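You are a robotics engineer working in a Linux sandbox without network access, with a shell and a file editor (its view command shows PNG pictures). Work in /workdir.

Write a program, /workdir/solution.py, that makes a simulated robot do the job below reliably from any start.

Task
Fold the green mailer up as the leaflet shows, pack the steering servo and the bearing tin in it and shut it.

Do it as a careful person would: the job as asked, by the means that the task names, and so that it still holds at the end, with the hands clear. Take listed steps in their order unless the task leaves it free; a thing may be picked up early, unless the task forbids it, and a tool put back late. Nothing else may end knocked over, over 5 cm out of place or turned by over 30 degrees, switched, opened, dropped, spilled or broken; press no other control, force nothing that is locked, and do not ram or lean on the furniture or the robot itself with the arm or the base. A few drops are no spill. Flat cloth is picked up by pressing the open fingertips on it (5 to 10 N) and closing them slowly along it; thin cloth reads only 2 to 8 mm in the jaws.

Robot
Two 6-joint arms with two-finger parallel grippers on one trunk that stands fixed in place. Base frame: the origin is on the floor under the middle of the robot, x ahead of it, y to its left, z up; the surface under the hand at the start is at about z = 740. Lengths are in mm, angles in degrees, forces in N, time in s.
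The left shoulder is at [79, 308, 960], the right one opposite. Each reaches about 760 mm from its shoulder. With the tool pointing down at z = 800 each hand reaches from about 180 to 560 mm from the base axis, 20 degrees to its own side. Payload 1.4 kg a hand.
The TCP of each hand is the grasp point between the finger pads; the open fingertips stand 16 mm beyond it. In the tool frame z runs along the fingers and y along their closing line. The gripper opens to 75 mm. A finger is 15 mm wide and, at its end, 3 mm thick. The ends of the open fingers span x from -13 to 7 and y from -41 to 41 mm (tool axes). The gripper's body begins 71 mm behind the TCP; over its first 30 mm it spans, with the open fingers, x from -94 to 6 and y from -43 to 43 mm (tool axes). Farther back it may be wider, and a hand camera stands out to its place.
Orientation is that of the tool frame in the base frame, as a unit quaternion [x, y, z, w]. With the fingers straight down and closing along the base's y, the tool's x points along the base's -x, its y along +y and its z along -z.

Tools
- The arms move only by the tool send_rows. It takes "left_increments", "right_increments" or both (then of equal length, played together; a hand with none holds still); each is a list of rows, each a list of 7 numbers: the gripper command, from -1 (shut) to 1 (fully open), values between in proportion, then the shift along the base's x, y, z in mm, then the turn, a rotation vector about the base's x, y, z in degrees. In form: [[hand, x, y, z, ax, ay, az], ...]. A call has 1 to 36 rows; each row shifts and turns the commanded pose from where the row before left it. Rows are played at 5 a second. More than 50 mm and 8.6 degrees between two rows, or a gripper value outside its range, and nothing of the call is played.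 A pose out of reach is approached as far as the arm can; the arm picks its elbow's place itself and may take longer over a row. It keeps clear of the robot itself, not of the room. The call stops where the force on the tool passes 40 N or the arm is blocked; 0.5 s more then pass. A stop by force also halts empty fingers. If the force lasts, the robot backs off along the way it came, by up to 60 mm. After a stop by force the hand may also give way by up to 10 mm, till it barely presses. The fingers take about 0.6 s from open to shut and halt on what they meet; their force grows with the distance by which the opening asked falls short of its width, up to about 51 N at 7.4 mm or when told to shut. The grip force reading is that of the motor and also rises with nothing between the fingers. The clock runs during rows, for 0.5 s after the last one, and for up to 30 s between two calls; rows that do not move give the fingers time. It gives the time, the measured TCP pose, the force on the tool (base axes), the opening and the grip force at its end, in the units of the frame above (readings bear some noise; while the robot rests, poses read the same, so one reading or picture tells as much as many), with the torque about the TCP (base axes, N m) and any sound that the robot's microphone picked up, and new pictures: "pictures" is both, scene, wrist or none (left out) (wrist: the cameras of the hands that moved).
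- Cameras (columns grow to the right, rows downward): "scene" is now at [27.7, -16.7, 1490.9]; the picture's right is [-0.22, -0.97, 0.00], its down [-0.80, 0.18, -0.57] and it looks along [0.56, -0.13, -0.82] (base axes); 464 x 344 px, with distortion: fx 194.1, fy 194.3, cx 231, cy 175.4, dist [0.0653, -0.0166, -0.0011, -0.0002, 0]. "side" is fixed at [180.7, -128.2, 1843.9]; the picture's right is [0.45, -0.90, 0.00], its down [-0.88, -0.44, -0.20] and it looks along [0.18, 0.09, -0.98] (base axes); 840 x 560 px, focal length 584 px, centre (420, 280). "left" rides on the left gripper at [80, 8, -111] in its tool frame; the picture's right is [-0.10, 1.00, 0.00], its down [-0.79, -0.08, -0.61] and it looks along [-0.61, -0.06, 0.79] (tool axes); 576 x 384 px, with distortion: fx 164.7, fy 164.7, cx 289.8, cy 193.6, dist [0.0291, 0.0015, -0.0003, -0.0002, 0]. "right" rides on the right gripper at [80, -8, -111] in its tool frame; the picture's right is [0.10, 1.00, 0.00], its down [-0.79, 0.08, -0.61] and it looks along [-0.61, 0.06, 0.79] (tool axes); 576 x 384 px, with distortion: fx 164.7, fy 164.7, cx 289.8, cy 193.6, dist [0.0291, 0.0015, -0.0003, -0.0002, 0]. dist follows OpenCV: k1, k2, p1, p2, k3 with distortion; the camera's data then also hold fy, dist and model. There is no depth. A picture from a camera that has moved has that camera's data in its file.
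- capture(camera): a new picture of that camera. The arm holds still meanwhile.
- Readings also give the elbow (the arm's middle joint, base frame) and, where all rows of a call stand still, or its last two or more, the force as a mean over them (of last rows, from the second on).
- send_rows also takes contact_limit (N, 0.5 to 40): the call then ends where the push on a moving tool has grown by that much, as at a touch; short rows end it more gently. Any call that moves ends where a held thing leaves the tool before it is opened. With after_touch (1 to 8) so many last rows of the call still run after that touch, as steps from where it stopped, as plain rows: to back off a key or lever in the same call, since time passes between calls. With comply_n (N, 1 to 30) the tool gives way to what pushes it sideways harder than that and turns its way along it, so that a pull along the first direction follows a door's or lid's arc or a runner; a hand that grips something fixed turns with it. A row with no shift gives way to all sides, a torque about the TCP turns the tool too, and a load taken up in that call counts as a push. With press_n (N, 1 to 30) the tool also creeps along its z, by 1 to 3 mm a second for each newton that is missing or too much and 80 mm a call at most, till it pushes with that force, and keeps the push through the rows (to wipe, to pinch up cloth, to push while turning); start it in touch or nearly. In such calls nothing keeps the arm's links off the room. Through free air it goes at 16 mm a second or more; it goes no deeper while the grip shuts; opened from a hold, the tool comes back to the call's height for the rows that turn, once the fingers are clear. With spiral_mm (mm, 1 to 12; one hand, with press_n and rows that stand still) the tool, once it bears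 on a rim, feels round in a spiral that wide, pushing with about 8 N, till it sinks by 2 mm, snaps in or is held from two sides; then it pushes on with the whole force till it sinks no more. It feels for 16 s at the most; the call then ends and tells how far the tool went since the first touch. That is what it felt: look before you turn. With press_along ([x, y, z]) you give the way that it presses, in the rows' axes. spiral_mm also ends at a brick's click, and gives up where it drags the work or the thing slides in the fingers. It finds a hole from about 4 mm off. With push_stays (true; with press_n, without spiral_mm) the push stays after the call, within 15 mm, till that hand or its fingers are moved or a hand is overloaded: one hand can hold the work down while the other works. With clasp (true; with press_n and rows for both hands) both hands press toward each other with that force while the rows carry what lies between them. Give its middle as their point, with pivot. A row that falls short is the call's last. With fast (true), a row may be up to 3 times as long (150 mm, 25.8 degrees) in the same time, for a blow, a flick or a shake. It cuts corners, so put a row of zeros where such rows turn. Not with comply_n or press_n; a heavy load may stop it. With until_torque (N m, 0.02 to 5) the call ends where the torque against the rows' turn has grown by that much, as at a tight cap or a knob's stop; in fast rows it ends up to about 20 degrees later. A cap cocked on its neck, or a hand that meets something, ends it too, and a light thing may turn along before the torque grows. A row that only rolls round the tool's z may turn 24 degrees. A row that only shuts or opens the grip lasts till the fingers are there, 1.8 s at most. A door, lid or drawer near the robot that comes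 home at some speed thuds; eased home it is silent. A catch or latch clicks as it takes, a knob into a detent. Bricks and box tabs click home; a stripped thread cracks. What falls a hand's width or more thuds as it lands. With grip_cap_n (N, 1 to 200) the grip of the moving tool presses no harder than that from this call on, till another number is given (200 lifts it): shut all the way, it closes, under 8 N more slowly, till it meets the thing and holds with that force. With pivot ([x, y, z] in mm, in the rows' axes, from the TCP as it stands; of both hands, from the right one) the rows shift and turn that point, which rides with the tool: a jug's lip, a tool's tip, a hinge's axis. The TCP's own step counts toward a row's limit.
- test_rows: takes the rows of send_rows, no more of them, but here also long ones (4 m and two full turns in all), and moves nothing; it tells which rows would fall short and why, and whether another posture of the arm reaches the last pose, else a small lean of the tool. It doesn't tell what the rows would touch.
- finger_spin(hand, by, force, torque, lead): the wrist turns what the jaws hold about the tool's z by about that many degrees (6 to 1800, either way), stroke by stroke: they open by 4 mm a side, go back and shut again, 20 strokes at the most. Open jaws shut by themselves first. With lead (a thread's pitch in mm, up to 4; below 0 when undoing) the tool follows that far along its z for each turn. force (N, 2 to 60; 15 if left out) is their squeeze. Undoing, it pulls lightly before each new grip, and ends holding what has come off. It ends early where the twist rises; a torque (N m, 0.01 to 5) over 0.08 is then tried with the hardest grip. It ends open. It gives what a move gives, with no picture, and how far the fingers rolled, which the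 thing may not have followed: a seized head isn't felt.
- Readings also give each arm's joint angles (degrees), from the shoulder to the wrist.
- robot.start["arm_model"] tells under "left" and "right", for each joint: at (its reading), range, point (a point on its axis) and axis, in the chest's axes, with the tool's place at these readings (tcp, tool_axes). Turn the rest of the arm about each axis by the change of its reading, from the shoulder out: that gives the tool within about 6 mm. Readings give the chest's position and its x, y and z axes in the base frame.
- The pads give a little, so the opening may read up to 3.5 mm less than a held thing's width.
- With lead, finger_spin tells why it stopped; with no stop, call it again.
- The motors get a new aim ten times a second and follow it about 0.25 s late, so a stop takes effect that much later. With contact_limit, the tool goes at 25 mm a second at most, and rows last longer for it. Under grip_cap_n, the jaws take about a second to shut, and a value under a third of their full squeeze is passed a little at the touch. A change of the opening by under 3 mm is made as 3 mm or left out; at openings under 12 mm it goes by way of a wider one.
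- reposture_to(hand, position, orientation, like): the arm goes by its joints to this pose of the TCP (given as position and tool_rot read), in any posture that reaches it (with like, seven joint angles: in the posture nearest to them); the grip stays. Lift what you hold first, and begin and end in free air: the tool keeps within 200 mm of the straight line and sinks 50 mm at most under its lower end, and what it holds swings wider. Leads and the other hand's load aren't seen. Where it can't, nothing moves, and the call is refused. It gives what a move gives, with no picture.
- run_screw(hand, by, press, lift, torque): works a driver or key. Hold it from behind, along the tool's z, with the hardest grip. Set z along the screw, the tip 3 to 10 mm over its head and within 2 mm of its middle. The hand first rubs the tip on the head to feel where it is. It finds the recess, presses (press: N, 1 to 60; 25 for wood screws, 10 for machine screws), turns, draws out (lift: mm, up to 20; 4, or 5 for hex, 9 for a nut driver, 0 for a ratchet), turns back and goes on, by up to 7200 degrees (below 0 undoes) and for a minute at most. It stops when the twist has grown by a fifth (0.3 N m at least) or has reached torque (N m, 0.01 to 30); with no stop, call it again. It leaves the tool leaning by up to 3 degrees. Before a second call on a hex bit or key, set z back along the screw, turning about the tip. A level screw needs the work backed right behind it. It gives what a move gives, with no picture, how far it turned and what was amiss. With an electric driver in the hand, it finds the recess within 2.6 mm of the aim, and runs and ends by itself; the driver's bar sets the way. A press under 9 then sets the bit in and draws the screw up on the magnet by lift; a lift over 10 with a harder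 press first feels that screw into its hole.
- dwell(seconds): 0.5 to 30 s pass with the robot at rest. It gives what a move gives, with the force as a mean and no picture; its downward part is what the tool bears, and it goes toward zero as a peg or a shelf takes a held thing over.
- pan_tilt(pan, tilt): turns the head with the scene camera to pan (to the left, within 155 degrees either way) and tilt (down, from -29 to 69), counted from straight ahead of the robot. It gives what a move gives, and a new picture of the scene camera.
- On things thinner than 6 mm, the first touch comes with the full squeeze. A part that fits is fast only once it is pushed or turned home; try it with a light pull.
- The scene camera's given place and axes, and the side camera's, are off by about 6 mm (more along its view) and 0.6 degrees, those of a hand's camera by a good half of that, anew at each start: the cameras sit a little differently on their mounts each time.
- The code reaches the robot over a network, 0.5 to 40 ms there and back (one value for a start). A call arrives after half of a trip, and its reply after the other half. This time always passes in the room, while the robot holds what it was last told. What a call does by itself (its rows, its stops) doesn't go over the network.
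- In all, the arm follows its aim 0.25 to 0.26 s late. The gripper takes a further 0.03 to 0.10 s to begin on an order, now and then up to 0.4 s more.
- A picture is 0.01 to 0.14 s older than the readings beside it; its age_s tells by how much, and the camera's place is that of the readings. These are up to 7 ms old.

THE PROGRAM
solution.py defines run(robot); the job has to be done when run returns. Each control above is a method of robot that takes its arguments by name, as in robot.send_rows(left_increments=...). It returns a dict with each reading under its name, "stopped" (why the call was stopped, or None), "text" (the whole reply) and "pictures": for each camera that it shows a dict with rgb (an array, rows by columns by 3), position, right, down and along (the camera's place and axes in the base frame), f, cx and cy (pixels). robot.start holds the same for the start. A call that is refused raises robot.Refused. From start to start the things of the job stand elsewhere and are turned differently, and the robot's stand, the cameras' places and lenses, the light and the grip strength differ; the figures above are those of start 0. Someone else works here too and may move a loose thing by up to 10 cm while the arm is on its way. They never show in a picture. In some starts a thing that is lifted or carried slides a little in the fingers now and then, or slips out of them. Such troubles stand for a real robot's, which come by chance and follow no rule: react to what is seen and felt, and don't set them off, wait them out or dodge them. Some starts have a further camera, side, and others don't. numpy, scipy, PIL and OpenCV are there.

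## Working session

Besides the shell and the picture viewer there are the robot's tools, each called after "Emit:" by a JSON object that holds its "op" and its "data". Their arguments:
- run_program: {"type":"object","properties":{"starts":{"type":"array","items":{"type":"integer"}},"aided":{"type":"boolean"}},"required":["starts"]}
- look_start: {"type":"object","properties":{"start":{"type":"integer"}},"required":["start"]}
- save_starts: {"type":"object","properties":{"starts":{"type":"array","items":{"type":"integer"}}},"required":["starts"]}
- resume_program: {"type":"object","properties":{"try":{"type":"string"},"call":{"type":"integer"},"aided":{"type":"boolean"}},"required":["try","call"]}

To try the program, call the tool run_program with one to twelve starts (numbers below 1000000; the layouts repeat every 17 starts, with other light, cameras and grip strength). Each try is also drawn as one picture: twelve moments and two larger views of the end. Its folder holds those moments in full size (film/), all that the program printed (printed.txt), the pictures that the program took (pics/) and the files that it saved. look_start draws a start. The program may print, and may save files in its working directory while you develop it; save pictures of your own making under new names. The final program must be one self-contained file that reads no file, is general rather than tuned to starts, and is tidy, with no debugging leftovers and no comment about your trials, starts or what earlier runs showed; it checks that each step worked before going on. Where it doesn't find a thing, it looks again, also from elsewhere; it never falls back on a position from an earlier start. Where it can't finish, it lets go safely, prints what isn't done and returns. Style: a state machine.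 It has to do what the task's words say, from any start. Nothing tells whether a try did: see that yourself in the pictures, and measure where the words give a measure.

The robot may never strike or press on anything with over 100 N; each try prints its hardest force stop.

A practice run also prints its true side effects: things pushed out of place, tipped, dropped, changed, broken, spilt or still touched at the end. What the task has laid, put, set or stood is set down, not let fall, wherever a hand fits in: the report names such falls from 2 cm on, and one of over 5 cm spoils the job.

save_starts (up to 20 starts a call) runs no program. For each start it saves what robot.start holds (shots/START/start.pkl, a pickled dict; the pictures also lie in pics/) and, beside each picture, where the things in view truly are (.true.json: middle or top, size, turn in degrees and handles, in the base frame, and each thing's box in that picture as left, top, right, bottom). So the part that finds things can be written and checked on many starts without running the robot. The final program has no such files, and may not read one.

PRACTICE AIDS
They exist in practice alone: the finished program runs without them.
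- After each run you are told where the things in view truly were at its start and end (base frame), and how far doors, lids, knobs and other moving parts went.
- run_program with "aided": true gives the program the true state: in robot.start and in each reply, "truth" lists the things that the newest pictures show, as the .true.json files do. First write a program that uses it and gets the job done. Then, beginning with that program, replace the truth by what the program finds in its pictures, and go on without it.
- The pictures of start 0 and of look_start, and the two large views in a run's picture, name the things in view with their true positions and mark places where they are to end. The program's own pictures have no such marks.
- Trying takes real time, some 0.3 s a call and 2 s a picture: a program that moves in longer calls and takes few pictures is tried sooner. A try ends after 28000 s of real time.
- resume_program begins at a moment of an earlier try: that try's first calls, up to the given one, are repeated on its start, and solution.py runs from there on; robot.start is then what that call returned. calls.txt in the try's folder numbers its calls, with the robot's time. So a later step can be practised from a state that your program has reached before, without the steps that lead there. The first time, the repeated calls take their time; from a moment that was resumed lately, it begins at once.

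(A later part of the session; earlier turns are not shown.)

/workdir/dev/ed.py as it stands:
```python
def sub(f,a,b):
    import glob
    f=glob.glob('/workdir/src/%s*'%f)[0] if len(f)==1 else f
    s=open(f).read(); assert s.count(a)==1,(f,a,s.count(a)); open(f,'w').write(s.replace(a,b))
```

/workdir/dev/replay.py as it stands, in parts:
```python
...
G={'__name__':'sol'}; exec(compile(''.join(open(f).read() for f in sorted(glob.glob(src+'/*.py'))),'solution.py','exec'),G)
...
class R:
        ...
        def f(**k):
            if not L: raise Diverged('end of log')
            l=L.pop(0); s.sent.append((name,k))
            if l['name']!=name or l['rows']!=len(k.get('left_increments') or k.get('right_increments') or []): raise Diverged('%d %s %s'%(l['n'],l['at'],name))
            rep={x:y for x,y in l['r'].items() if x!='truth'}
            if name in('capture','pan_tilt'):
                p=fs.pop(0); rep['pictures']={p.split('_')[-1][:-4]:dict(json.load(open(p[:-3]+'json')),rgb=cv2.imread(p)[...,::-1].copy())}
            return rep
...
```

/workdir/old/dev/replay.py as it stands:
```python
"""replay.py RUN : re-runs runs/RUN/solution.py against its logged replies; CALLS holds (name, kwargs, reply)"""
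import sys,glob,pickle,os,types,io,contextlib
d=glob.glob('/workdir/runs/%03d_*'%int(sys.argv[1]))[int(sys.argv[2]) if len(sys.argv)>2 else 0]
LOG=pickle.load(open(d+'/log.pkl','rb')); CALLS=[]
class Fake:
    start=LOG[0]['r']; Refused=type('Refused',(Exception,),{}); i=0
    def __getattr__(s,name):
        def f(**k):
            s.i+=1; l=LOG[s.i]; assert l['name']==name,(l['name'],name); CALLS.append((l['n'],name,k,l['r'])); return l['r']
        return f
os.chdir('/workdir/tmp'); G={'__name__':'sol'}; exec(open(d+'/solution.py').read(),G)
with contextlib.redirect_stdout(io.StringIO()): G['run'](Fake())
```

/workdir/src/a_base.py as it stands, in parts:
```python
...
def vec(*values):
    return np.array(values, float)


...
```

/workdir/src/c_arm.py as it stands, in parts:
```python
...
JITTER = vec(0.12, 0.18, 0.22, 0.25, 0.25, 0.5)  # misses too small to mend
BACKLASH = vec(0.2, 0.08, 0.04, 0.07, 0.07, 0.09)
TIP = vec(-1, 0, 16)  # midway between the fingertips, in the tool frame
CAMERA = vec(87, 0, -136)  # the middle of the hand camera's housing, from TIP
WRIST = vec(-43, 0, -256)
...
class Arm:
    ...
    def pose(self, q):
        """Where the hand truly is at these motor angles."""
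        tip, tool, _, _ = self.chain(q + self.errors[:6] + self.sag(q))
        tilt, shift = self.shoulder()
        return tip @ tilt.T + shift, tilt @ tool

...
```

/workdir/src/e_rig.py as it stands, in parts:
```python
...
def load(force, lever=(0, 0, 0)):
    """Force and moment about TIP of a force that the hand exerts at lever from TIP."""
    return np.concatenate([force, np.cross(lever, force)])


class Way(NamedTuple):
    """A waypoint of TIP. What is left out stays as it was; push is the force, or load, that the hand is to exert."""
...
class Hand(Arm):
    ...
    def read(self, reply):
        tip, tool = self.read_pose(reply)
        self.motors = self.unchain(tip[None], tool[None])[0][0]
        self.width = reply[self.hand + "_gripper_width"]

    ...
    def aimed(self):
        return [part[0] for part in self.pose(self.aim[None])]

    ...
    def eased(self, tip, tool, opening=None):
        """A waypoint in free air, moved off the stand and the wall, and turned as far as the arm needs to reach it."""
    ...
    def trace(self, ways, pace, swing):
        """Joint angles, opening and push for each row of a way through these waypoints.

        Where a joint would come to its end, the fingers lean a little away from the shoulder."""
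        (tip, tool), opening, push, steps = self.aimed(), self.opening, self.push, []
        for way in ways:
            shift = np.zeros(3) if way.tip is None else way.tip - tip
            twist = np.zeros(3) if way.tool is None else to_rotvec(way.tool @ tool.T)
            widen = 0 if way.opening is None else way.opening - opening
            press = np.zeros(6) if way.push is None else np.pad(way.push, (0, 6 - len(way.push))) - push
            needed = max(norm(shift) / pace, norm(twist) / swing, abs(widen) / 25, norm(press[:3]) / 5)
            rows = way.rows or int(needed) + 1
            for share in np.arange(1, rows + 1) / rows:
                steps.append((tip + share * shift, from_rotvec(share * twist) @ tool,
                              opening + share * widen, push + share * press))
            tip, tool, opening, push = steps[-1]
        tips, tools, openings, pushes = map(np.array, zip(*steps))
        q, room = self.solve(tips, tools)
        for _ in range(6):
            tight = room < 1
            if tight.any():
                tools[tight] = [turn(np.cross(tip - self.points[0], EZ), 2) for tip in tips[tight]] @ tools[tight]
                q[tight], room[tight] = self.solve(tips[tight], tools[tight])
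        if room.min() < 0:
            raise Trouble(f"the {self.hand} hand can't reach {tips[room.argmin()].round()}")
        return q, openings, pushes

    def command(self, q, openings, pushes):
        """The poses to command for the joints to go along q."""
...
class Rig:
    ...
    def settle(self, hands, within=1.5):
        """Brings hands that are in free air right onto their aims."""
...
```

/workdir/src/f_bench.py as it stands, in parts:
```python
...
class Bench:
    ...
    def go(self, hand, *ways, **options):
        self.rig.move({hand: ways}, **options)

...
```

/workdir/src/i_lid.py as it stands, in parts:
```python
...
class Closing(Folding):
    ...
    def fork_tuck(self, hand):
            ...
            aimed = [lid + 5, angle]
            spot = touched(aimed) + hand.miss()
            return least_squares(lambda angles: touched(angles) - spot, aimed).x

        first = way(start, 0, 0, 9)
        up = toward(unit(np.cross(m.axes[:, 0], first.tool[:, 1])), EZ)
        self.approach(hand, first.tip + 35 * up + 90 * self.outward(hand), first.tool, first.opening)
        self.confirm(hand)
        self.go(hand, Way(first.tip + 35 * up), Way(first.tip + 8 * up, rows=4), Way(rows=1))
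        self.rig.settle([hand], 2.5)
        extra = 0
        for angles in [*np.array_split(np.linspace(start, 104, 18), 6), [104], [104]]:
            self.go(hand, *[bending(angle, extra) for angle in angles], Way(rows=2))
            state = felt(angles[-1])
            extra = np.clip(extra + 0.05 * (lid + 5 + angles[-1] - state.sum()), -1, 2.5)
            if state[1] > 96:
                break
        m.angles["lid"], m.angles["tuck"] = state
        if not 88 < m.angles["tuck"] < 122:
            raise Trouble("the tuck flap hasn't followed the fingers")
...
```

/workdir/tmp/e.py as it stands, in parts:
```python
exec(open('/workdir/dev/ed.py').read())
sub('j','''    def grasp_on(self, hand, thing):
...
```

```bash
cd /workdir && python3 dev/sum.py 107
```

```text
start3002 0:learn T300-810 44:clearS 62:slide 74:spin 95:spin 117:slide 128:cfront 143:ffront 164:cback 179:raise_back 199:shift 215:fback [lid=14(-11) e(-1,1)] 233:shift 246:fearsR 274:fearsL 300:sideR 338:sideL 380:fwingR 397:fwingL 416:packS 443:packB [b 75 0.39] 471:ctuck 490:shut 525:END done
start3008 0:learn T190-590 46:clearS 61:clearB 79:slide 91:spin 113:slide 125:spin 146:cfront 160:ffront 178:cback 196:raise_back 215:shift 232:fback [lid=19(-11) e(-1,1)] 249:shift 263:fearsR 285:fearsL 309:sideR 353:sideL 392:fwingR 409:fwingL 426:packS 451:packB 473:ctuck 490:shut 522:END done
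start4001 0:learn T255-760 46:clearS 66:clearB 84:slide 95:spin 114:slide 128:spin 151:spin 172:cfront 188:ffront 210:cback 230:raise_back 255:shift 270:fback [lid=15(-11) e(-1,1)] 287:shift 300:fearsR 327:fearsL 352:sideR 389:sideL 424:fwingR 443:fwingL 460:packS 
   !!473 pack: the steering servo isn't in the jaws
   473:recover 482:seekS 488:packS 514:packB 535:ctuck 551:shut 584:END done
start4002 0:learn T260-780 44:clearB 61:slide 72:spin 93:cfront 107:spin 124:ffront 144:cback 161:raise_back 183:shift 203:fback [lid=16(-11) e(-2,-0)] 220:shift 236:fearsR [feR=84(-64) e(-1,-0)] 264:fearsR 280:fearsL 307:sideR 349:sideL 385:fwingR 402:fwingL 420:packS 444:packB 469:ctuck 485:shut 519:END done
start4003 0:learn T200-680 42:clearS [s 130 0.27] 
   !!50 clear: the steering servo isn't where it was seen
   50:recover 59:seekS 65:clearS 80:slide 95:slide 107:spin 128:spin 149:slide 162:cfront 178:ffront 198:cback 213:raise_back 234:shift 254:fback [lid=12(-11) e(2,1)] 270:shift 286:fearsR [feR=84(-62) e(2,1)] 309:fearsR 325:fearsL 352:sideR 394:sideL 429:fwingR 447:fwingL 467:packS 487:packB 511:ctuck 530:shut 561:END done
start4004 0:learn T245-755 44:clearS 60:clearB 81:slide 92:spin 110:slide 121:spin 141:spin 159:spin 180:slide 191:cfront 206:ffront 223:cback 239:raise_back 259:shift 275:fback [lid=15(-11) e(-1,0)] 293:shift 306:fearsR 327:fearsL 353:sideR 394:sideL 431:fwingR 449:fwingL 466:packS 492:packB 514:ctuck 534:shut 570:END done
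start4005 0:learn T300-810 44:clearS 66:slide 77:spin 98:spin 119:slide 132:slide 143:cfront 159:ffront 179:cback 195:raise_back 218:shift 234:fback [lid=14(-11) e(0,1)] 250:shift 263:fearsR 295:fearsL 316:sideR 354:sideL 390:fwingR 409:fwingL 426:packS 450:packB 474:ctuck [wL=94(-8) e(0,-0)] 490:shut [wL=94(-8) e(1,1)] 522:END done
start4006 0:learn 
   !!35 learn: stopped in row 7 (right hand): the arm was blocked; the commanded pose is n
   35:recover 39:learn 
   !!74 learn: stopped in row 7 (right hand): the arm was blocked; the commanded pose is n
   74:recover 78:learn T200-720 122:clearS 136:clearB 152:slide 164:spin 184:spin 205:slide 216:spin 237:cfront 253:cfront 269:ffront 288:cback 306:raise_back 329:shift 344:fback [lid=12(-11) e(1,-2)] 360:shift 372:fearsR 397:fearsL 422:sideR 463:sideL 501:fwingR 518:fwingL 539:packS 564:packB 587:ctuck 603:shut 636:END done
```

```bash
cd /workdir && python3 - <<'EOF'
import pickle,numpy as np
np.set_printoptions(precision=1,suppress=True,linewidth=170)
L=pickle.load(open('runs/107_start4006/log.pkl','rb'))
for l in L:
    if 20<=l['n']<=38 or 70<=l['n']<=76 or 108<=l['n']<=120:
        r=l['r']
        if 'right_position' in r and l['name']!='capture':
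            print(l['n'],l['name'],l['at'][-30:],l['rows'],r['time'],r['right_position'],r['right_joint angles'],r['right_wrist_force'],(r['stopped'] or ''),[ (k,v) for k,v in r.items() if 'reach' in k])
EOF
ls runs/107_start4006/pics | grep png | head -60 | tr '\n' ' '; sed -n 30,40p runs/107_start4006/calls.txt
```

```text
20 send_rows sight_blank>park>withdraw 17 33.0 [236.1, -437.6, 966.1] [-32.2, -2.9, 0.0, 110.5, 72.1, 89.7, -32.0] [1.8, 0.0, 0.1]  []
21 send_rows learn>sight_blank>go_ 14 36.5 [394.4, 67.6, 914.8] [46.3, 54.0, 0.0, 39.9, 72.6, 89.9, 16.3] [-3.3, -3.5, -0.3]  []
23 send_rows learn>sight_blank>go_ 9 39.0 [410.1, 150.5, 848.1] [51.7, 73.8, 0.0, 17.6, 66.8, 83.8, -17.7] [-0.1, -0.5, 1.5]  []
25 send_rows learn>sight_blank>go_ 6 41.4 [388.3, -21.9, 815.4] [34.8, 29.5, 0.0, 109.4, 16.5, 65.0, -47.1] [-2.0, -1.6, -1.2]  []
27 send_rows learn>sight_blank>go_ 17 45.5 [448.1, -25.3, 822.4] [21.5, 51.0, 0.0, 76.9, 39.2, 54.4, 28.1] [-7.3, -2.5, -0.1]  []
29 send_rows learn>sight_blank>go_ 11 48.3 [373.3, 16.9, 843.6] [47.2, 54.0, 0.0, 56.4, 74.9, 108.7, 68.3] [-5.3, -7.1, 0.1]  []
31 send_rows learn>sight_blank>go_ 11 51.2 [368.7, 112.0, 811.5] [61.6, 52.6, 0.0, 71.1, 35.3, 123.1, 24.3] [4.1, 6.5, -1.4]  []
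33 send_rows learn>sight_blank>go_ 14 54.8 [455.9, 73.9, 864.4] [54.1, 75.3, 0.0, 17.3, 77.5, 114.2, -56.0] [0.4, 0.8, 0.7]  []
35 send_rows learn>sight_blank>go_ 7 57.5 [454.8, -26.2, 864.8] [40.8, 27.5, 0.0, 104.8, 17.1, 92.6, -78.9] [-2.7, -2.4, -1.1] stopped in row 7 (right hand): the arm was blocked; the commanded pose is now the measured one []
36 send_rows recover>let_go 4 58.8 [457.1, -23.4, 868.7] [40.9, 27.5, 0.0, 104.1, 17.0, 92.7, -78.9] [-2.3, -2.6, -0.9]  []
37 send_rows let_go>park>withdraw 28 65.0 [257.1, -440.7, 977.7] [-27.9, 5.3, 0.0, 100.8, 78.0, 94.1, -27.2] [-3.5, 1.8, -2.4]  []
38 reposture_to recover>agree 0 65.8 [257.1, -440.7, 977.7] [-27.9, 5.3, 0.0, 100.8, 78.0, 94.1, -27.1] [-3.7, 2.0, -2.4]  []
70 send_rows learn>sight_blank>go_ 11 116.8 [361.6, 143.3, 824.5] [62.9, 54.9, 0.0, 63.1, 38.9, 118.9, 22.0] [2.7, 4.5, 0.2]  []
72 send_rows learn>sight_blank>go_ 14 120.3 [444.3, 93.1, 854.9] [55.1, 74.6, 0.0, 19.2, 75.2, 109.2, -58.5] [1.9, 1.9, 0.6]  []
74 send_rows learn>sight_blank>go_ 7 123.0 [462.3, 14.2, 901.7] [43.0, 26.9, 0.0, 99.1, 18.1, 90.3, -81.6] [-1.8, -2.9, -2.0] stopped in row 7 (right hand): the arm was blocked; the commanded pose is now the measured one []
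75 send_rows recover>let_go 4 124.3 [464.2, 15.8, 905.3] [42.9, 26.8, 0.0, 98.7, 18.0, 90.3, -81.6] [-0.8, 0.2, -2.4]  []
76 send_rows let_go>park>withdraw 29 130.7 [249.7, -446.6, 1006.6] [-32.9, -0.4, 0.0, 98.6, 80.6, 88.1, -35.9] [-3.0, 1.9, -3.0]  []
109 send_rows learn>sight_blank>go_ 11 182.8 [359.2, 146.3, 826.2] [63.2, 54.9, 0.0, 62.8, 39.0, 119.1, 22.2] [2.3, 6.2, -0.8]  []
111 send_rows learn>sight_blank>go_ 14 186.3 [442.7, 93.5, 858.9] [55.3, 72.4, 0.0, 22.7, 73.6, 109.4, -58.5] [0.7, 2.7, 0.7]  []
113 send_rows learn>sight_blank>go_ 7 188.4 [462.0, 15.1, 906.1] [43.1, 26.3, 0.0, 99.3, 17.9, 90.4, -81.5] [-0.8, -0.4, -3.5]  []
115 send_rows learn>sight_blank>go_ 13 191.7 [411.2, 63.6, 822.1] [46.0, 55.8, 0.0, 57.6, 51.9, 88.0, -7.4] [-5.4, -7.0, -1.0]  []
117 send_rows sight_blank>park>withdraw 23 197.0 [247.9, -451.4, 1002.9] [-34.2, -0.5, 0.0, 99.5, 79.5, 87.6, -37.6] [2.6, -0.9, 1.3]  []
119 send_rows observe>stand_by>withdraw 18 226.5 [495.4, -243.3, 872.9] [-1.4, 40.0, 0.0, 77.0, 55.0, 56.7, -40.8] [-6.0, 0.3, -0.8]  []
000_left.png 000_right.png 000_scene.png 000_side.png 002_scene.png 003_scene.png 005_left.png 008_left.png 010_left.png 013_left.png 015_left.png 018_left.png 020_left.png 023_left.png 027_right.png 029_right.png 031_right.png 034_right.png 036_right.png 039_right.png 041_right.png 050_scene.png 051_scene.png 053_left.png 056_left.png 058_left.png 061_left.png 063_left.png 066_left.png 068_left.png 071_left.png 075_right.png 077_right.png 079_right.png 082_right.png 084_right.png 086_right.png 089_right.png 097_scene.png 098_scene.png 100_left.png 102_left.png 105_left.png 107_left.png 109_left.png 112_left.png 114_left.png 116_left.png 120_right.png 122_right.png 125_right.png 127_right.png 129_right.png 132_right.png 134_right.png 136_right.png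 138_right.png 141_scene.png 144_scene.png 145_left.png 30 48.4 s capture
31 51.2 s send_rows
32 51.2 s capture
33 54.8 s send_rows
34 54.9 s capture
35 57.5 s send_rows
36 58.8 s send_rows
37 65.0 s send_rows
38 65.8 s reposture_to
39 66.5 s reposture_to
40 68.3 s send_rows
```

```bash
cd /workdir && cat dev/replay.py; cat dev/same.py; grep -l "blocked" runs/*/log.txt runs/*/printed.txt 2>/dev/null | head -30; grep -h "blocked" runs/0[6-9]*/log.txt runs/1*/log.txt 2>/dev/null | grep -v '!!' | head -30
```

```text
"""replay.py srcdir run.start out.pkl : runs the program in srcdir on the logged replies of a dev run and saves what it sent"""
import sys,glob,pickle,json,cv2,numpy as np,time
src,r,out=sys.argv[1:4]; a,b=r.split('.'); d='/workdir/runs/%03d_start%s'%(int(a),b)
G={'__name__':'sol'}; exec(compile(''.join(open(f).read() for f in sorted(glob.glob(src+'/*.py'))),'solution.py','exec'),G)
L=pickle.load(open(d+'/log.pkl','rb'))[1:]
fs=sorted(glob.glob(d+'/pics/*.png'),key=lambda f:int(f.split('/')[-1].split('_')[0]))[4:]
class Diverged(BaseException): pass
class R:
    class Refused(Exception): pass
    start=pickle.load(open('/workdir/shots/%s/start.pkl'%b,'rb')); sent=[]
    def __getattr__(s,name):
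        def f(**k):
            if not L: raise Diverged('end of log')
            l=L.pop(0); s.sent.append((name,k))
            if l['name']!=name or l['rows']!=len(k.get('left_increments') or k.get('right_increments') or []): raise Diverged('%d %s %s'%(l['n'],l['at'],name))
            rep={x:y for x,y in l['r'].items() if x!='truth'}
            if name in('capture','pan_tilt'):
                p=fs.pop(0); rep['pictures']={p.split('_')[-1][:-4]:dict(json.load(open(p[:-3]+'json')),rgb=cv2.imread(p)[...,::-1].copy())}
            return rep
        return f
t=time.time()
try: G['run'](R())
except Diverged as e: print('DIVERGED',e)
print(r,len(R.sent),'calls, left',len(L),'%.0f s'%(time.time()-t)); pickle.dump(R.sent,open(out,'wb'))
import sys,pickle,numpy as np
A,B=[pickle.load(open(f,'rb')) for f in sys.argv[1:3]]; worst=0
for i,((n,k),(m,j)) in enumerate(zip(A,B)):
    assert n==m and set(k)==set(j),(i,n,m,k.keys(),j.keys())
    for key in k:
        e=np.abs(np.array(k[key])-np.array(j[key])).max() if not isinstance(k[key],str) else float(k[key]!=j[key])
        if e>1e-3 and worst<=1e-3: print('first difference at',i+1,n,key,e)
        worst=max(worst,e)
print(len(A),len(B),'worst',worst)
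runs/054_start15/log.txt
runs/056_start15/log.txt
runs/062_start5/log.txt
runs/065_start2/log.txt
runs/065_start7/log.txt
runs/087_start1006/log.txt
runs/107_start4006/log.txt
runs/022_start15/printed.txt
runs/023_start15/printed.txt
runs/024_start15/printed.txt
runs/047_start15/printed.txt
runs/056_start15/printed.txt
    543 recover>park>withdraw in row 15 (right hand): the arm was blocked; the commanded pose is now t
    119 let_go>park>withdraw in row 18 (right hand): the arm was blocked; the commanded pose is now t
    137 let_go>park>withdraw in row 18 (right hand): the arm was blocked; the commanded pose is now t
    394 pack>pick>go_ in row 3 (right hand): the arm was blocked (forearm on something outside
    403 pack>pick>go_ in row 3 (right hand): the arm was blocked; the commanded pose is now th
    412 pack>pick>go_ in row 3 (right hand): the arm was blocked; the commanded pose is now th
    421 pack>pick>go_ in row 3 (right hand): the arm was blocked; the commanded pose is now th
    430 let_go>park>withdraw in row 9 (right hand): the arm was blocked (forearm on something outside
    432 let_go>park>withdraw in row 7 (right hand): the arm was blocked; the commanded pose is now th
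    434 let_go>park>withdraw in row 7 (right hand): the arm was blocked; the commanded pose is now th
    436 let_go>park>withdraw in row 7 (right hand): the arm was blocked (forearm on something outside
    6 experiment>both in row 10 (left hand): the arm was blocked (arm near the other arm); the
stopped in row 10 (left hand): the arm was blocked (arm near the other arm); the commanded pose is now the measured one
    35 learn>sight_blank>go_ in row 7 (right hand): the arm was blocked; the commanded pose is now th
    74 learn>sight_blank>go_ in row 7 (right hand): the arm was blocked; the commanded pose is now th
```

```bash
cd /workdir && grep -h -A1 "blocked" runs/087_start1006/log.txt | head; python3 - <<'EOF'
import pickle
L=pickle.load(open('runs/087_start1006/log.pkl','rb'))
for l in L:
    if 390<=l['n']<=404 and l['name']!='capture':
        r=l['r']; print(l['n'],l['at'][-30:],l['rows'],r['right_position'],r['right_joint angles'],r['right_wrist_force'],(r['stopped'] or '')[:90])
EOF
```

```text
    6 experiment>both in row 10 (left hand): the arm was blocked (arm near the other arm); the
SHORT left [229.7 143.8 967.2] [-0.9  0.8 -1.9] right [ 234.7 -152.6  964.2] [-1.1 -0.1  1.9] {}
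--
stopped in row 10 (left hand): the arm was blocked (arm near the other arm); the commanded pose is now the measured one
Traceback (most recent call last):
```

Emit:
{"op": "save_starts", "data": {"starts": [4001,4003,4004,4006]}}

```text
shots/4001: start.pkl, pics/000_scene.true.json, pics/000_right.true.json, pics/000_left.true.json, pics/000_side.true.json
shots/4003: start.pkl, pics/000_scene.true.json, pics/000_right.true.json, pics/000_left.true.json, pics/000_side.true.json
shots/4004: start.pkl, pics/000_scene.true.json, pics/000_right.true.json, pics/000_left.true.json, pics/000_side.true.json
shots/4006: start.pkl, pics/000_scene.true.json, pics/000_right.true.json, pics/000_left.true.json, pics/000_side.true.json
```

```bash
cd /workdir && cat > tmp/t10.py <<'EOF'
import sys,pickle,numpy as np
src=open('/workdir/dev/replay.py').read().replace("t=time.time()\n","""t=time.time()
STEPS=[]; cmd=G['Hand'].command
def command(h,q,*a):
    s=abs(np.diff([h.aim,*q],axis=0)); f=sys._getframe(1); names=[]
    while f and len(names)<7: names.append(f.f_code.co_name); f=f.f_back
    STEPS.append((len(R.sent)+1,[n for n in names if n not in('move','go','<dictcomp>','step','run')][:2],s.max(0),s[-3:].sum(0).max(),len(q))); return cmd(h,q,*a)
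G['Hand'].command=command
""")
exec(src)
np.set_printoptions(precision=0,suppress=True,linewidth=170)
print(np.histogram([s[2].max() for s in STEPS],[0,4,6,8,10,12,15,20,30,99])[0])
for s in STEPS:
    if s[2].max()>14: print(s[0],s[1],s[2],'%.0f'%s[3],s[4])
EOF
(python3 tmp/t10.py /workdir/src 107.4006 tmp/a.pkl > tmp/o1.txt 2>&1 & python3 tmp/t10.py /workdir/src 107.4003 tmp/b.pkl > tmp/o2.txt 2>&1; wait); cat tmp/o1.txt tmp/o2.txt
```

```text
learn: stopped in row 7 (right hand): the arm was blocked; the commanded pose is now the measured one
learn: stopped in row 7 (right hand): the arm was blocked; the commanded pose is now the measured one
The mailer is folded, packed and shut.
107.4006 636 calls, left 0 70 s
[252  62  80  41  19  22   7   1   7]
8 ['sight_blank', 'learn'] [ 8.  6. 10.  6.  6. 15.] 15 7
21 ['sight_blank', 'learn'] [10. 12. 20.  7.  1.  7.] 20 14
25 ['sight_blank', 'learn'] [ 5. 24. 48. 26.  6.  9.] 11 6
35 ['sight_blank', 'learn'] [ 4. 21. 39. 25.  7.  6.] 11 6
47 ['sight_blank', 'learn'] [ 8.  6. 10.  6.  6. 15.] 15 7
60 ['sight_blank', 'learn'] [ 9. 11. 19.  6.  2.  6.] 19 14
64 ['sight_blank', 'learn'] [ 5. 26. 52. 29.  7.  8.] 12 6
74 ['sight_blank', 'learn'] [ 4. 19. 34. 23.  7.  6.] 11 6
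86 ['sight_blank', 'learn'] [ 8.  6. 10.  6.  6. 15.] 15 7
99 ['sight_blank', 'learn'] [ 9. 12. 19.  7.  0.  7.] 19 15
103 ['sight_blank', 'learn'] [ 5. 26. 52. 29.  7.  8.] 12 6
113 ['sight_blank', 'learn'] [ 4. 19. 34. 23.  7.  6.] 11 6
190 ['approach', 'spin'] [ 7. 11. 19.  8.  3.  6.] 19 18
238 ['approach', 'crack_front'] [ 7.  9. 15.  6.  6.  7.] 15 17
388 ['descend', 'fold_ears'] [ 1.  9. 17. 15.  2.  2.] 1 9
413 ['descend', 'fold_ears'] [ 1.  9. 16. 16.  2.  2.] 2 9
448 ['approach', 'roll_side'] [ 3. 10. 16. 14.  2.  5.] 8 7
553 ['carry', 'pack'] [ 1.  6.  6. 15.  2.  0.] 26 4
575 ['carry', 'pack'] [ 0.  5.  6. 14.  2.  1.] 26 4
608 ['fork_tuck', 'shut'] [ 1. 18. 30. 34.  3.  1.] 11 5
620 ['pinch_tuck', 'shut'] [ 5.  3.  7. 14.  5.  5.] 41 11
627 ['press_lid', 'shut'] [ 6.  5.  6. 16.  6.  6.] 47 11
631 ['withdraw', 'stand_by'] [ 9.  3.  5. 14.  4. 15.] 5 21
clear: the steering servo isn't where it was seen
The mailer is folded, packed and shut.
107.4003 561 calls, left 0 50 s
[238  54  71  44  20  10   6   2   1]
4 ['sight_blank', 'learn'] [10. 13. 22.  8.  1.  8.] 22 15
8 ['sight_blank', 'learn'] [ 4. 17. 33. 18.  6.  7.] 12 6
16 ['sight_blank', 'learn'] [ 3. 15. 28. 18.  5.  6.] 10 6
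20 ['withdraw', 'park'] [ 7.  9. 15.  6.  2.  7.] 3 25
134 ['approach', 'spin'] [ 5.  9. 16.  8.  6.  6.] 16 15
163 ['approach', 'crack_front'] [ 7.  9. 16.  7.  6.  7.] 16 17
235 ['approach', 'grip_front'] [ 7.  9. 15.  8.  7.  7.] 7 20
300 ['descend', 'fold_ears'] [ 1.  8. 15. 15.  2.  3.] 2 9
342 ['descend', 'fold_ears'] [ 1.  9. 17. 16.  2.  2.] 2 9
476 ['carry', 'pack'] [ 0.  6.  6. 15.  2.  0.] 26 4
497 ['carry', 'pack'] [ 1.  6.  6. 15.  2.  0.] 26 4
545 ['pinch_tuck', 'shut'] [ 6.  4.  7. 14.  6.  6.] 40 11
552 ['press_lid', 'shut'] [ 6.  5.  6. 16.  5.  6.] 47 11
```

```bash
cd /workdir && python3 - <<'EOF'
import pickle
for r,a,b in (('4006',604,614),('4003',531,540)):
  L=pickle.load(open('runs/107_start%s/log.pkl'%r,'rb'))
  for l in L:
    if a<=l['n']<=b and l['name']!='capture':
        r=l['r']; print(l['n'],l['at'][-30:],l['rows'],r['right_position'],r['right_joint angles'],r['right_wrist_force'],(r['stopped'] or '')[:90])
st=pickle.load(open('shots/4006/start.pkl','rb')); print(st['arm_model']['right']['range'])
EOF
```

```text
604 fork_tuck>approach>go_ 14 [452.8, -140.6, 973.1] [5.1, 33.4, 0.0, 73.6, 76.1, 29.1, -88.3] [2.8, -1.2, 0.8] 
606 shut>fork_tuck>go_ 8 [440.3, -52.6, 946.4] [17.5, 28.4, 0.0, 88.3, 43.9, 31.3, -62.6] [5.9, 0.4, 0.9] 
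607 shut>fork_tuck>settle 1 [439.9, -52.7, 945.9] [17.5, 28.3, 0.0, 88.5, 43.6, 31.3, -62.6] [6.0, -0.3, -0.6] 
608 shut>fork_tuck>go_ 7 [422.0, -51.7, 936.0] [20.4, 30.9, 0.0, 82.8, 54.1, 38.5, -59.4] [4.2, 0.0, 3.3] 
609 shut>fork_tuck>go_ 5 [415.7, -52.2, 927.9] [21.9, 21.4, 0.0, 99.1, 36.1, 42.6, -59.3] [4.1, 0.4, 4.4] 
610 shut>fork_tuck>go_ 5 [410.8, -53.0, 918.5] [23.8, 14.0, 0.0, 113.3, 18.9, 47.3, -60.7] [2.6, 1.2, 4.1] 
611 shut>fork_tuck>go_ 5 [406.9, -53.3, 908.4] [25.8, 9.2, 0.0, 125.9, 1.8, 52.1, -62.8] [1.8, 0.6, 5.0] 
612 shut>fork_tuck>go_ 5 [406.1, -54.2, 897.6] [27.5, 7.8, 0.0, 136.9, -16.6, 56.5, -66.3] [1.4, 0.5, 5.9] 
613 shut>fork_tuck>go_ 5 [409.0, -53.8, 885.6] [29.5, 11.5, 0.0, 145.5, -37.5, 61.5, -70.7] [-0.7, -0.3, 6.7] 
614 shut>fork_tuck>go_ 3 [409.2, -53.9, 885.5] [29.4, 11.5, 0.0, 145.6, -37.6, 61.6, -70.7] [-0.2, -0.1, 7.4] 
531 fork_tuck>approach>go_ 14 [422.3, -154.7, 974.8] [5.6, 31.3, 0.0, 74.1, 81.7, 36.0, -78.0] [-0.9, -0.7, -1.8] 
533 shut>fork_tuck>go_ 9 [419.8, -63.5, 950.3] [18.0, 28.4, 0.0, 84.6, 53.7, 35.9, -54.0] [6.1, 0.3, 0.7] 
534 shut>fork_tuck>settle 1 [420.2, -63.3, 950.7] [18.0, 28.4, 0.0, 84.6, 53.5, 35.9, -54.0] [5.8, -0.5, 1.7] 
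535 shut>fork_tuck>go_ 6 [402.7, -61.9, 938.5] [20.8, 20.2, 0.0, 98.0, 40.9, 41.9, -51.4] [4.0, -0.7, 3.9] 
536 shut>fork_tuck>go_ 5 [396.6, -62.0, 933.6] [22.8, 11.9, 0.0, 111.4, 25.4, 46.7, -51.2] [3.3, 0.2, 4.6] 
537 shut>fork_tuck>go_ 5 [391.3, -62.0, 927.9] [25.2, 5.3, 0.0, 123.3, 10.6, 52.2, -52.6] [2.1, 0.0, 4.8] 
538 shut>fork_tuck>go_ 5 [388.5, -62.3, 921.3] [27.5, 1.2, 0.0, 134.1, -4.5, 57.3, -55.3] [1.3, -0.6, 5.1] 
539 shut>fork_tuck>go_ 5 [385.8, -62.8, 912.8] [30.0, -0.1, 0.0, 144.3, -21.7, 62.8, -58.6] [0.8, -0.3, 5.3] 
540 shut>fork_tuck>go_ 5 [389.0, -63.4, 902.4] [32.2, 4.5, 0.0, 152.5, -42.5, 68.1, -63.6] [-0.9, -1.9, 7.4] 
[[-148.0, 173.0], [-88.0, 118.0], [0.0, 0.0], [2.0, 175.0], [-88.0, 88.0], [2.0, 178.0], [-118.0, 118.0]]
```

```bash
cd /workdir && cat > tmp/t11.py <<'EOF'
import sys,pickle,numpy as np
np.set_printoptions(precision=1,suppress=True,linewidth=170)
lo,hi=int(sys.argv[4]),int(sys.argv[5])
src=open('/workdir/dev/replay.py').read().replace("t=time.time()\n","""t=time.time()
cmd=G['Hand'].command
def command(h,q,*a):
    if lo<=len(R.sent)+1<=hi: print(len(R.sent)+1,h.aim); print(np.hstack([q,h.pose(q)[0],h.pose(q)[1][:,:,2]*100]))
    return cmd(h,q,*a)
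G['Hand'].command=command
""")
exec(src)
EOF
python3 tmp/t11.py /workdir/src 107.4006 tmp/a.pkl 606 609; tail -12 runs/107_start4006/log.txt
```

```text
learn: stopped in row 7 (right hand): the arm was blocked; the commanded pose is now the measured one
learn: stopped in row 7 (right hand): the arm was blocked; the commanded pose is now the measured one
606 [  4.8  33.   74.7  75.7  28.8 -88.5]
[[  8.9  31.2  77.6  66.8  29.  -79.7 445.7 -95.7 971.3  -7.8  88.1 -46.6]
 [ 12.9  30.2  79.5  58.4  29.7 -71.3 445.  -65.7 971.3  -7.8  88.1 -46.6]
 [ 16.8  30.   80.4  51.   30.9 -63.7 444.4 -35.7 971.3  -7.8  88.1 -46.6]
 [ 16.9  29.5  82.6  49.1  31.  -63.5 441.5 -35.7 965.2  -7.8  88.1 -46.6]
 [ 17.   29.1  84.7  47.3  31.  -63.3 438.6 -35.8 959.1  -7.8  88.1 -46.6]
 [ 17.1  28.6  86.8  45.4  31.  -63.1 435.7 -35.8 953.   -7.8  88.1 -46.6]
 [ 17.2  28.3  88.8  43.6  31.1 -62.9 432.9 -35.9 946.9  -7.8  88.1 -46.6]
 [ 17.2  28.3  88.8  43.6  31.1 -62.9 432.9 -35.9 946.9  -7.8  88.1 -46.6]]
607 [ 17.2  28.3  88.8  43.6  31.1 -62.9]
[[ 17.2  28.3  88.8  43.6  31.1 -62.9 432.9 -35.9 947.   -7.7  88.1 -46.6]]
608 [ 17.2  28.3  88.8  43.6  31.1 -62.9]
[[ 18.4  45.9  58.6  77.4  34.5 -61.9 428.1 -36.  937.2 -25.4  79.4 -55.3]
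 [ 19.2  37.7  72.1  65.2  36.4 -60.6 421.1 -36.1 934.4 -19.4  79.5 -57.5]
 [ 20.1  31.   83.2  54.4  38.4 -59.7 414.5 -36.3 931.2 -13.3  79.6 -59. ]
 [ 20.1  31.   83.2  54.4  38.4 -59.7 414.5 -36.3 931.2 -13.3  79.6 -59. ]
 [ 20.1  31.   83.2  54.4  38.4 -59.7 414.5 -36.3 931.2 -13.3  79.6 -59. ]]
609 [ 20.1  31.   83.2  54.4  38.4 -59.7]
[[ 20.6  27.6  88.9  48.1  39.8 -59.5 412.9 -36.3 929.1  -9.1  79.7 -59.7]
 [ 21.1  24.4  94.3  42.   41.3 -59.4 411.4 -36.3 926.9  -5.   79.8 -60.1]
 [ 21.7  21.5  99.5  36.   42.8 -59.4 410.1 -36.4 924.5  -0.8  79.9 -60.2]
 [ 21.7  21.5  99.5  36.   42.8 -59.4 410.1 -36.4 924.5  -0.8  79.9 -60.2]
 [ 21.7  21.5  99.5  36.   42.8 -59.4 410.1 -36.4 924.5  -0.8  79.9 -60.2]]
The mailer is folded, packed and shut.
107.4006 636 calls, left 0 63 s
     (398,6) -89 e(0,-1) -0.3 
    spot 562 steer 75 0.78 (407,29) e(7,-4) -4
564 pack bearing tin
    spot 571 beari 10 0.89 (406,-434) e(7,-5)
     (398,6) -89 e(1,-1) -0.3  wR=90(-1)
    spot 585 beari 75 0.87 (399,-25) e(2,-0)
587 crack_tuck
     (397,5) -89 e(1,-2) 0.2  tuck=34(+0)
603 shut
     (394,13) -98 e(1,-1) -0.2  lid=91(-0) tuck=88(+2)
  !! 636 The mailer is folded, packed and shut.
636 END done
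```

```bash
cd /workdir && cat > tmp/t12.py <<'EOF'
import sys,pickle,numpy as np
np.set_printoptions(precision=0,suppress=True,linewidth=170)
src=open('/workdir/dev/replay.py').read().replace("t=time.time()\n","""t=time.time()
ap=G['Bench'].approach; OUT=[]
def approach(j,h,tip,tool,o):
    ap(j,h,tip,tool,o); a=h.aimed(); e=np.linalg.norm(G['to_rotvec'](a[1]@tool.T)); d=np.linalg.norm(a[0]-tip)
    if e>2 or d>2: OUT.append('%s%s:%.0f/%.0f'%(sys._getframe(1).f_code.co_name,h.mark,e,d))
G['Bench'].approach=approach
G['print']=lambda *a:None
""")
exec(src); print(' '.join(OUT))
EOF
(for s in 4006 4001 3002; do python3 tmp/t12.py /workdir/src 107.$s tmp/a$s.pkl; done > tmp/o1.txt 2>&1 & for s in 4003 4004 3008; do python3 tmp/t12.py /workdir/src 107.$s tmp/a$s.pkl; done > tmp/o2.txt 2>&1; wait); cat tmp/o1.txt tmp/o2.txt
```

```text
107.4006 636 calls, left 0 59 s
pickL:0/28 raise_backL:0/48 fold_earsR:4/0 right_backR:4/0 fork_tuckR:24/0
DIVERGED 373 make_side>right_back>go_ send_rows
107.4001 373 calls, left 211 34 s
raise_backL:0/34 fold_earsL:4/0
107.3002 525 calls, left 0 45 s
raise_backL:0/34 fork_tuckR:4/0
107.4003 561 calls, left 0 39 s
raise_backR:0/28 fold_earsL:4/0 fork_tuckR:8/0 pinch_tuckL:4/0
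107.4004 570 calls, left 0 41 s
pickL:0/3 raise_backL:0/29 fold_earsL:4/0 fork_tuckR:8/0
107.3008 522 calls, left 0 41 s
raise_backR:0/36 fold_earsL:4/0 fork_tuckR:4/0
```

```bash
cd /workdir && python3 - <<'EOF'
exec(open('/workdir/dev/ed.py').read())
sub('e','''        return q, openings, pushes

''','''        travel = np.diff([self.aim, *q], axis=0)
        splits = abs(travel).max(1).astype(int) // JOINT_PACE + 1
        q = self.aim + np.repeat(travel / splits[:, None], splits, 0).cumsum(0)
        return q, np.repeat(openings, splits), np.repeat(pushes, splits, 0)

''')
sub('c','''BACKLASH = vec(0.2, 0.08, 0.04, 0.07, 0.07, 0.09)
''','''BACKLASH = vec(0.2, 0.08, 0.04, 0.07, 0.07, 0.09)
JOINT_PACE = 18  # degrees a row that a joint keeps up with
''')
sub('i','''        self.go(hand, Way(first.tip + 35 * up), Way(first.tip + 8 * up, rows=4), Way(rows=1))
        self.rig.settle([hand], 2.5)
        extra = 0
''','''        self.go(hand, *[hand.eased(first.tip + gap * up, first.tool)._replace(rows=4) for gap in (35, 8)], Way(rows=1))
        self.rig.settle([hand], 2.5)
        extra = 0
''')
EOF
grep -H -o -E "[fb]e[RL]=[0-9]+\(-[3-9][0-9]\)" runs/0[89]*/log.txt runs/1*/log.txt | cut -c6- | tr '\n' ' '; echo; ls -d runs/08[5-9]* runs/09* runs/10* | wc -l; cat src/d_sight.py | sed -n 1,235p
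```

```text
085_start1006/log.txt:feR=84(-68) 104_start3008/log.txt:feL=85(-66) 105_start3008/log.txt:feL=85(-66) 106_start3008/log.txt:feL=85(-67) 107_start4002/log.txt:feR=84(-64) 107_start4003/log.txt:feR=84(-62) 
48
# ------------------------------------------------------------------ seeing

def washed(brightness):
    """How much of its colour a camera leaves to something this bright."""
    return np.interp(brightness, [215, 235, 255], [1, 0.8, 0.4]).astype(np.float32)


class View:
    """A picture with its camera. Its evidence is positive where it shows green card, negative where bare table."""

    def __init__(self, picture):
        self.position = np.array(picture["position"], float)
        self.axes = Rotation.from_matrix(np.transpose([picture[k] for k in ("right", "down", "along")])).as_matrix()
        self.focal = vec(picture["f"], picture.get("fy", picture["f"]))
        self.centre = vec(picture["cx"], picture["cy"])
        self.dist = np.array(picture.get("dist", np.zeros(5)), float)
        self.rgb = picture["rgb"].astype(np.float32)
        self.size = vec(*self.rgb.shape[1::-1])
        red, green, blue = cv2.split(cv2.GaussianBlur(self.rgb, (0, 0), 0.8))
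        total = red + green + blue + 25
        self.red = self.rgb[..., 0].copy()
        self.green, self.warm = (green - np.maximum(red, blue)) / total, (red - blue) / total
        tint = self.warm / washed(green)
        woody = (self.green < 0.01) & (tint > 0.06) & (total > 200)
        spots = level_grid((320, 580), (-500, 500), TABLE, 10)
        columns, rows = self.project(spots[self.shows(spots)]).astype(int).T
        wood = np.transpose([tint[rows, columns], green[rows, columns]])[woody[rows, columns]]
        wood_tint, wood_light = np.median(wood, 0) if len(wood) else (0.13, 170)
        self.pallor = wood_tint * washed(cv2.blur(green, (25, 25))) - self.warm
        self.light = green / wood_light  # this and pallor are against the table's wood
        self.card = self.green > 0.025
        self.wood = (abs(self.green + 0.055) < 0.065) & (tint > wood_tint - 0.045) & (self.light > 0.35)
        self.evidence = np.select([self.card, self.wood, self.light > 0.45], [1, -1, -0.5], 0).astype(np.float32)

    def ignore(self, decoys):
        """Takes green at these pixels for no sign of the mailer."""
        self.evidence[decoys & self.card] = 0

    def project(self, points):
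        own = (points - self.position) @ self.axes
        flat = own[..., :2] / np.maximum(own[..., 2:], 5)
        r2 = np.minimum((flat * flat).sum(-1, keepdims=True), 6)
        k1, k2, p1, p2, _ = self.dist
        bent = flat * (1 + k1 * r2 + k2 * r2 * r2 + 2 * (flat @ vec(p2, p1))[..., None]) + r2 * vec(p2, p1)
        return np.clip(bent * self.focal + self.centre, -4000, 4000)

    def shows(self, points, margin=3):
        pixels = self.project(points)
        own = (points - self.position) @ self.axes
        inside = ((pixels > margin) & (pixels < self.size - 1 - margin)).all(-1)
        return inside & (own[..., 2] > 20) & (np.hypot(own[..., 0], own[..., 1]) < 2.2 * own[..., 2])

    def gradient(self, points, normals):
        """Pixels that each point's image moves along its normal for a millimetre along x, y and z."""
        here = self.project(points)
        return np.stack([((self.project(points + 0.1 * e) - here) * normals).sum(1) * 10 for e in np.eye(3)], 1)


def sample(image, pixels):
    return cv2.remap(image, pixels.astype(np.float32), None, cv2.INTER_LINEAR, borderValue=0)


def cover(mailer, view):
    """The pixels that the mailer covers, at twice the picture's size."""
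    mask = np.zeros((int(view.size[1] * 2), int(view.size[0] * 2)), np.uint8)
    for name, (rot, shift) in mailer.placements().items():
        faces = [view.project((OUTLINES[name] + z * EZ) @ rot.T + shift) for z in (0, CARD)]
        a, b = [np.round((face * 2 + 0.5) * 8).astype(np.int32) for face in faces]
        for polygon in [a, b, *np.stack([a, np.roll(a, 1, 0), np.roll(b, 1, 0), b], 1)]:
            cv2.fillPoly(mask, [polygon], 255, shift=3)
    return mask


def decoys_in(view, mailer):
    """Where the view shows green that isn't the mailer, such as the leaflet's drawings."""
    own = cv2.dilate(cover(mailer, view), np.ones((11, 11)))[::2, ::2] > 0
    return cv2.dilate((view.card & ~own).astype(np.uint8), np.ones((3, 3))) > 0


def silhouette(mailer, view):
    """Points on the mailer's outline in the picture: panel, place, pixel and outward normal."""
    mask, found = cover(mailer, view), []
    for index, (name, (rot, shift)) in enumerate(mailer.placements().items()):
        points, tangents = EDGES[name]
        low, tangents = points @ rot.T + shift, tangents @ rot.T
        high = low + CARD * rot[:, 2]
        at_low, at_high = view.project(low), view.project(high)
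        normals = (view.project(low + 0.5 * tangents) - at_low)[:, ::-1] * [1, -1]
        normals /= norm(normals, axis=1, keepdims=True) + 1e-9
        outward = view.project(low + 0.5 * np.cross(tangents, rot[:, 2])) - at_low
        normals *= np.sign((outward * normals).sum(1, keepdims=True))
        upper = ((at_high - at_low) * normals).sum(1, keepdims=True) > 0
        places, pixels = np.where(upper, high, low), np.where(upper, at_high, at_low)
        beyond = pixels[:, None] + normals[:, None] * vec(1.2, 2.5, 4)[:, None]
        keep = view.shows(places) & (sample(mask, beyond * 2 + 0.5) < 60).all(1)
        found.append((np.full(keep.sum(), index), places[keep], pixels[keep], normals[keep]))
    return [np.concatenate(part) for part in zip(*found)]


def find_outline(view, pixels, normals, reach):
    """How far along each normal green card gives way to something lighter, and whether it does."""
    steps = np.arange(-reach - 3, reach + 3.01, 0.5)
    line = pixels[:, None] + normals[:, None] * steps[:, None]
    evidence, red = sample(view.evidence, line), sample(view.red, line)
    card, table = evidence > 0.5, evidence < -0.4
    c = np.arange(6, len(steps) - 6)
    rise = red[:, c + 1] - red[:, c - 1]
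    edge = (card[:, c - 6] | card[:, c - 4]) & table[:, c + 4] & table[:, c + 6]
    edge &= (rise >= np.roll(rise, 1, 1)) & (rise >= np.roll(rise, -1, 1))
    edge &= (rise > 0.2 * (red[:, c + 5] - red[:, c - 5])) & (red[:, c + 5] > 1.25 * red[:, c - 5])
    nearest = c[np.where(edge, abs(steps[c]), 1e3).argmin(1)]
    window = red[np.arange(len(pixels))[:, None], nearest[:, None] + np.arange(-5, 6)]
    dark, light = window[:, :2].mean(1, keepdims=True), window[:, -2:].mean(1, keepdims=True)
    share = np.clip((window[:, 2:-2] - dark) / np.maximum(light - dark, 1), 0, 1)
    return steps[nearest] + 1.75 - 0.5 * share.sum(1), edge.any(1)


def robust_step(jacobian, misses, scale, spread, drift):
    """A Gauss-Newton step that discounts outliers. The unknowns are already drift from their expected values."""
    prior, step = np.diag(1 / spread**2), np.zeros(len(spread))
    for widen in (3, 1, 1, 1, 1):
        weights = 0.25 / (scale**2 + ((misses - jacobian @ step) / widen) ** 2)
        information = jacobian.T @ (jacobian * weights[:, None]) + prior
        step = np.linalg.solve(information, jacobian.T @ (weights * misses) - prior @ drift)
    return step, information


def camera_jacobian(view, places, gradient):
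    """How the outline's points move in the picture with the camera's shift and turn, and with the edges' blur."""
    swing = np.radians(np.cross(places - view.position, gradient))
    return np.hstack([-gradient, -swing, np.ones((len(places), 1))])


def place_camera(mailer, view, reaches, shift, tilt):
    """Moves the view's camera, by about shift and tilt, till the mailer's outline fits.

    Gives the covariance of its pose, or None if the outline doesn't fit."""
    position, axes, drift, spread = view.position, view.axes, np.zeros(7), np.repeat([shift, tilt, 0.3], [3, 3, 1])
    for reach in reaches:
        _, places, pixels, normals = silhouette(mailer, view)
        if len(places) < 60:
            return None
        misses, seen = find_outline(view, pixels, normals, reach)
        places, misses = places[seen], misses[seen] - drift[6]
        jacobian = camera_jacobian(view, places, view.gradient(places, normals[seen]))
        step, information = robust_step(jacobian, misses, max(0.5, reach / 6), spread, drift)
        drift += step
        view.position, view.axes = position + drift[:3], from_rotvec(drift[3:6]) @ axes
    if (abs(misses - jacobian @ step) < 0.7).sum() < max(100, 0.7 * len(misses)):
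        return None
    return np.linalg.inv(information)[:6, :6]


def levers(mailer, panels, places, creases):
    """How each place moves with the mailer's x, y and yaw and with each of these creases."""
    moves = [np.broadcast_to(axis, places.shape) for axis in (EX, EY)]
    moves.append(np.radians(np.cross(EZ, places - mailer.origin)))
    for name in creases:
        point, axis = mailer.crease(name)
        carried = np.array([name in lineage(other) for other in NAMES], float)[panels]
        if mailer.tipped and name == "back":
            carried -= 1
        moves.append(np.radians(np.cross(axis, places - point)) * carried[:, None])
    return np.stack(moves, 2)


def track(mailer, views, creases=(), reaches=(20, 14, 10, 6, 4, 3, 3)):
    """Fits the mailer's place and the angles of these creases to the views."""
    own = 3 + len(creases)
    spread = vec(15, 15, 6, *[15] * len(creases), *[0.7, 0.7, 0.7, 0.15, 0.15, 0.15, 0.3] * len(views))
    drift, fitted = np.zeros(len(spread)), mailer
    for reach in reaches:
        blocks, all_misses = [], []
        for i, view in enumerate(views):
            panels, places, pixels, normals = silhouette(fitted, view)
            if not len(places):
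                continue
            misses, seen = find_outline(view, pixels, normals, reach)
            panels, places, gradient = panels[seen], places[seen], view.gradient(places[seen], normals[seen])
            block, camera = np.zeros((len(places), len(spread))), slice(own + 7 * i, own + 7 * i + 7)
            block[:, :own] = (gradient[:, None] @ levers(fitted, panels, places, creases))[:, 0]
            block[:, camera] = camera_jacobian(view, places, gradient)
            blocks.append(block)
            all_misses.append(misses[seen] - block[:, camera] @ drift[camera])
        if not blocks:
            break
        step, _ = robust_step(np.vstack(blocks), np.concatenate(all_misses), max(0.5, reach / 6), spread, drift)
        drift += step
        fitted = mailer.moved(*drift[:3])
        for name, change in zip(creases, drift[3:]):
            fitted.angles[name] = np.clip(fitted.angles[name] + change, -8, 100)
    return fitted


def agreement(mailer, views):
    """Square millimetres of card that the views show where this mailer would be, less what they show else."""
    outlines, total = mailer.outlines(), 0
    points, cuts = np.vstack(outlines), np.cumsum([len(outline) for outline in outlines])[:-1]
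    for view in views:
        mask = np.zeros(view.evidence.shape, np.uint8)
        for polygon in np.split(np.round(view.project(points) * 8).astype(np.int32), cuts):
            cv2.fillPoly(mask, [polygon], 1, shift=3)
        pixel = 1.2 * (view.position[2] - TABLE) / view.focal[0]
        total += cv2.mean(view.evidence, mask)[0] * cv2.countNonZero(mask) * pixel**2
    return total


def search_place(mailer, views):
    """Shifts and turns the mailer, by ever smaller steps, while it agrees better with the views."""
    score = agreement(mailer, views)
    for step in (32, 16, 8, 4, 2):
        for _ in range(12):
            options = [mailer.moved(*(sign * step * e)) for e in np.diag([1, 1, 0.4]) for sign in (1, -1)]
            scores = [agreement(option, views) for option in options]
            if max(scores) <= score:
                break
            mailer, score = options[np.argmax(scores)], max(scores)
    return mailer


def search_creases(mailer, views, creases):
    """Tries these creases at every angle. Each keeps its angle unless another agrees clearly better."""
    expected = mailer.angles
    for name in creases * 2:
        options = [mailer] + [mailer.copy(**{name: angle}) for angle in range(0, 91, 6)]
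        doubt = 70 if mailer.is_raised(name) else 200
        mailer = max(options, key=lambda m: agreement(m, views) - doubt * abs(m.angles[name] - expected[name]) ** 0.5)
    return mailer


def recognise(guesses, views, doubtful, fixed):
    """The mailer as the views show it, from the best of these guesses. Doubtful creases may be at any angle."""
    found = [search_place(search_creases(search_place(guess, views), views, doubtful), views) for guess in guesses]
    best = found[np.argmax([agreement(mailer, views) - 400 * rank for rank, mailer in enumerate(found)])]
    free = [name for name in CREASES if best.is_raised(name) and name not in fixed and "top" not in name]
```

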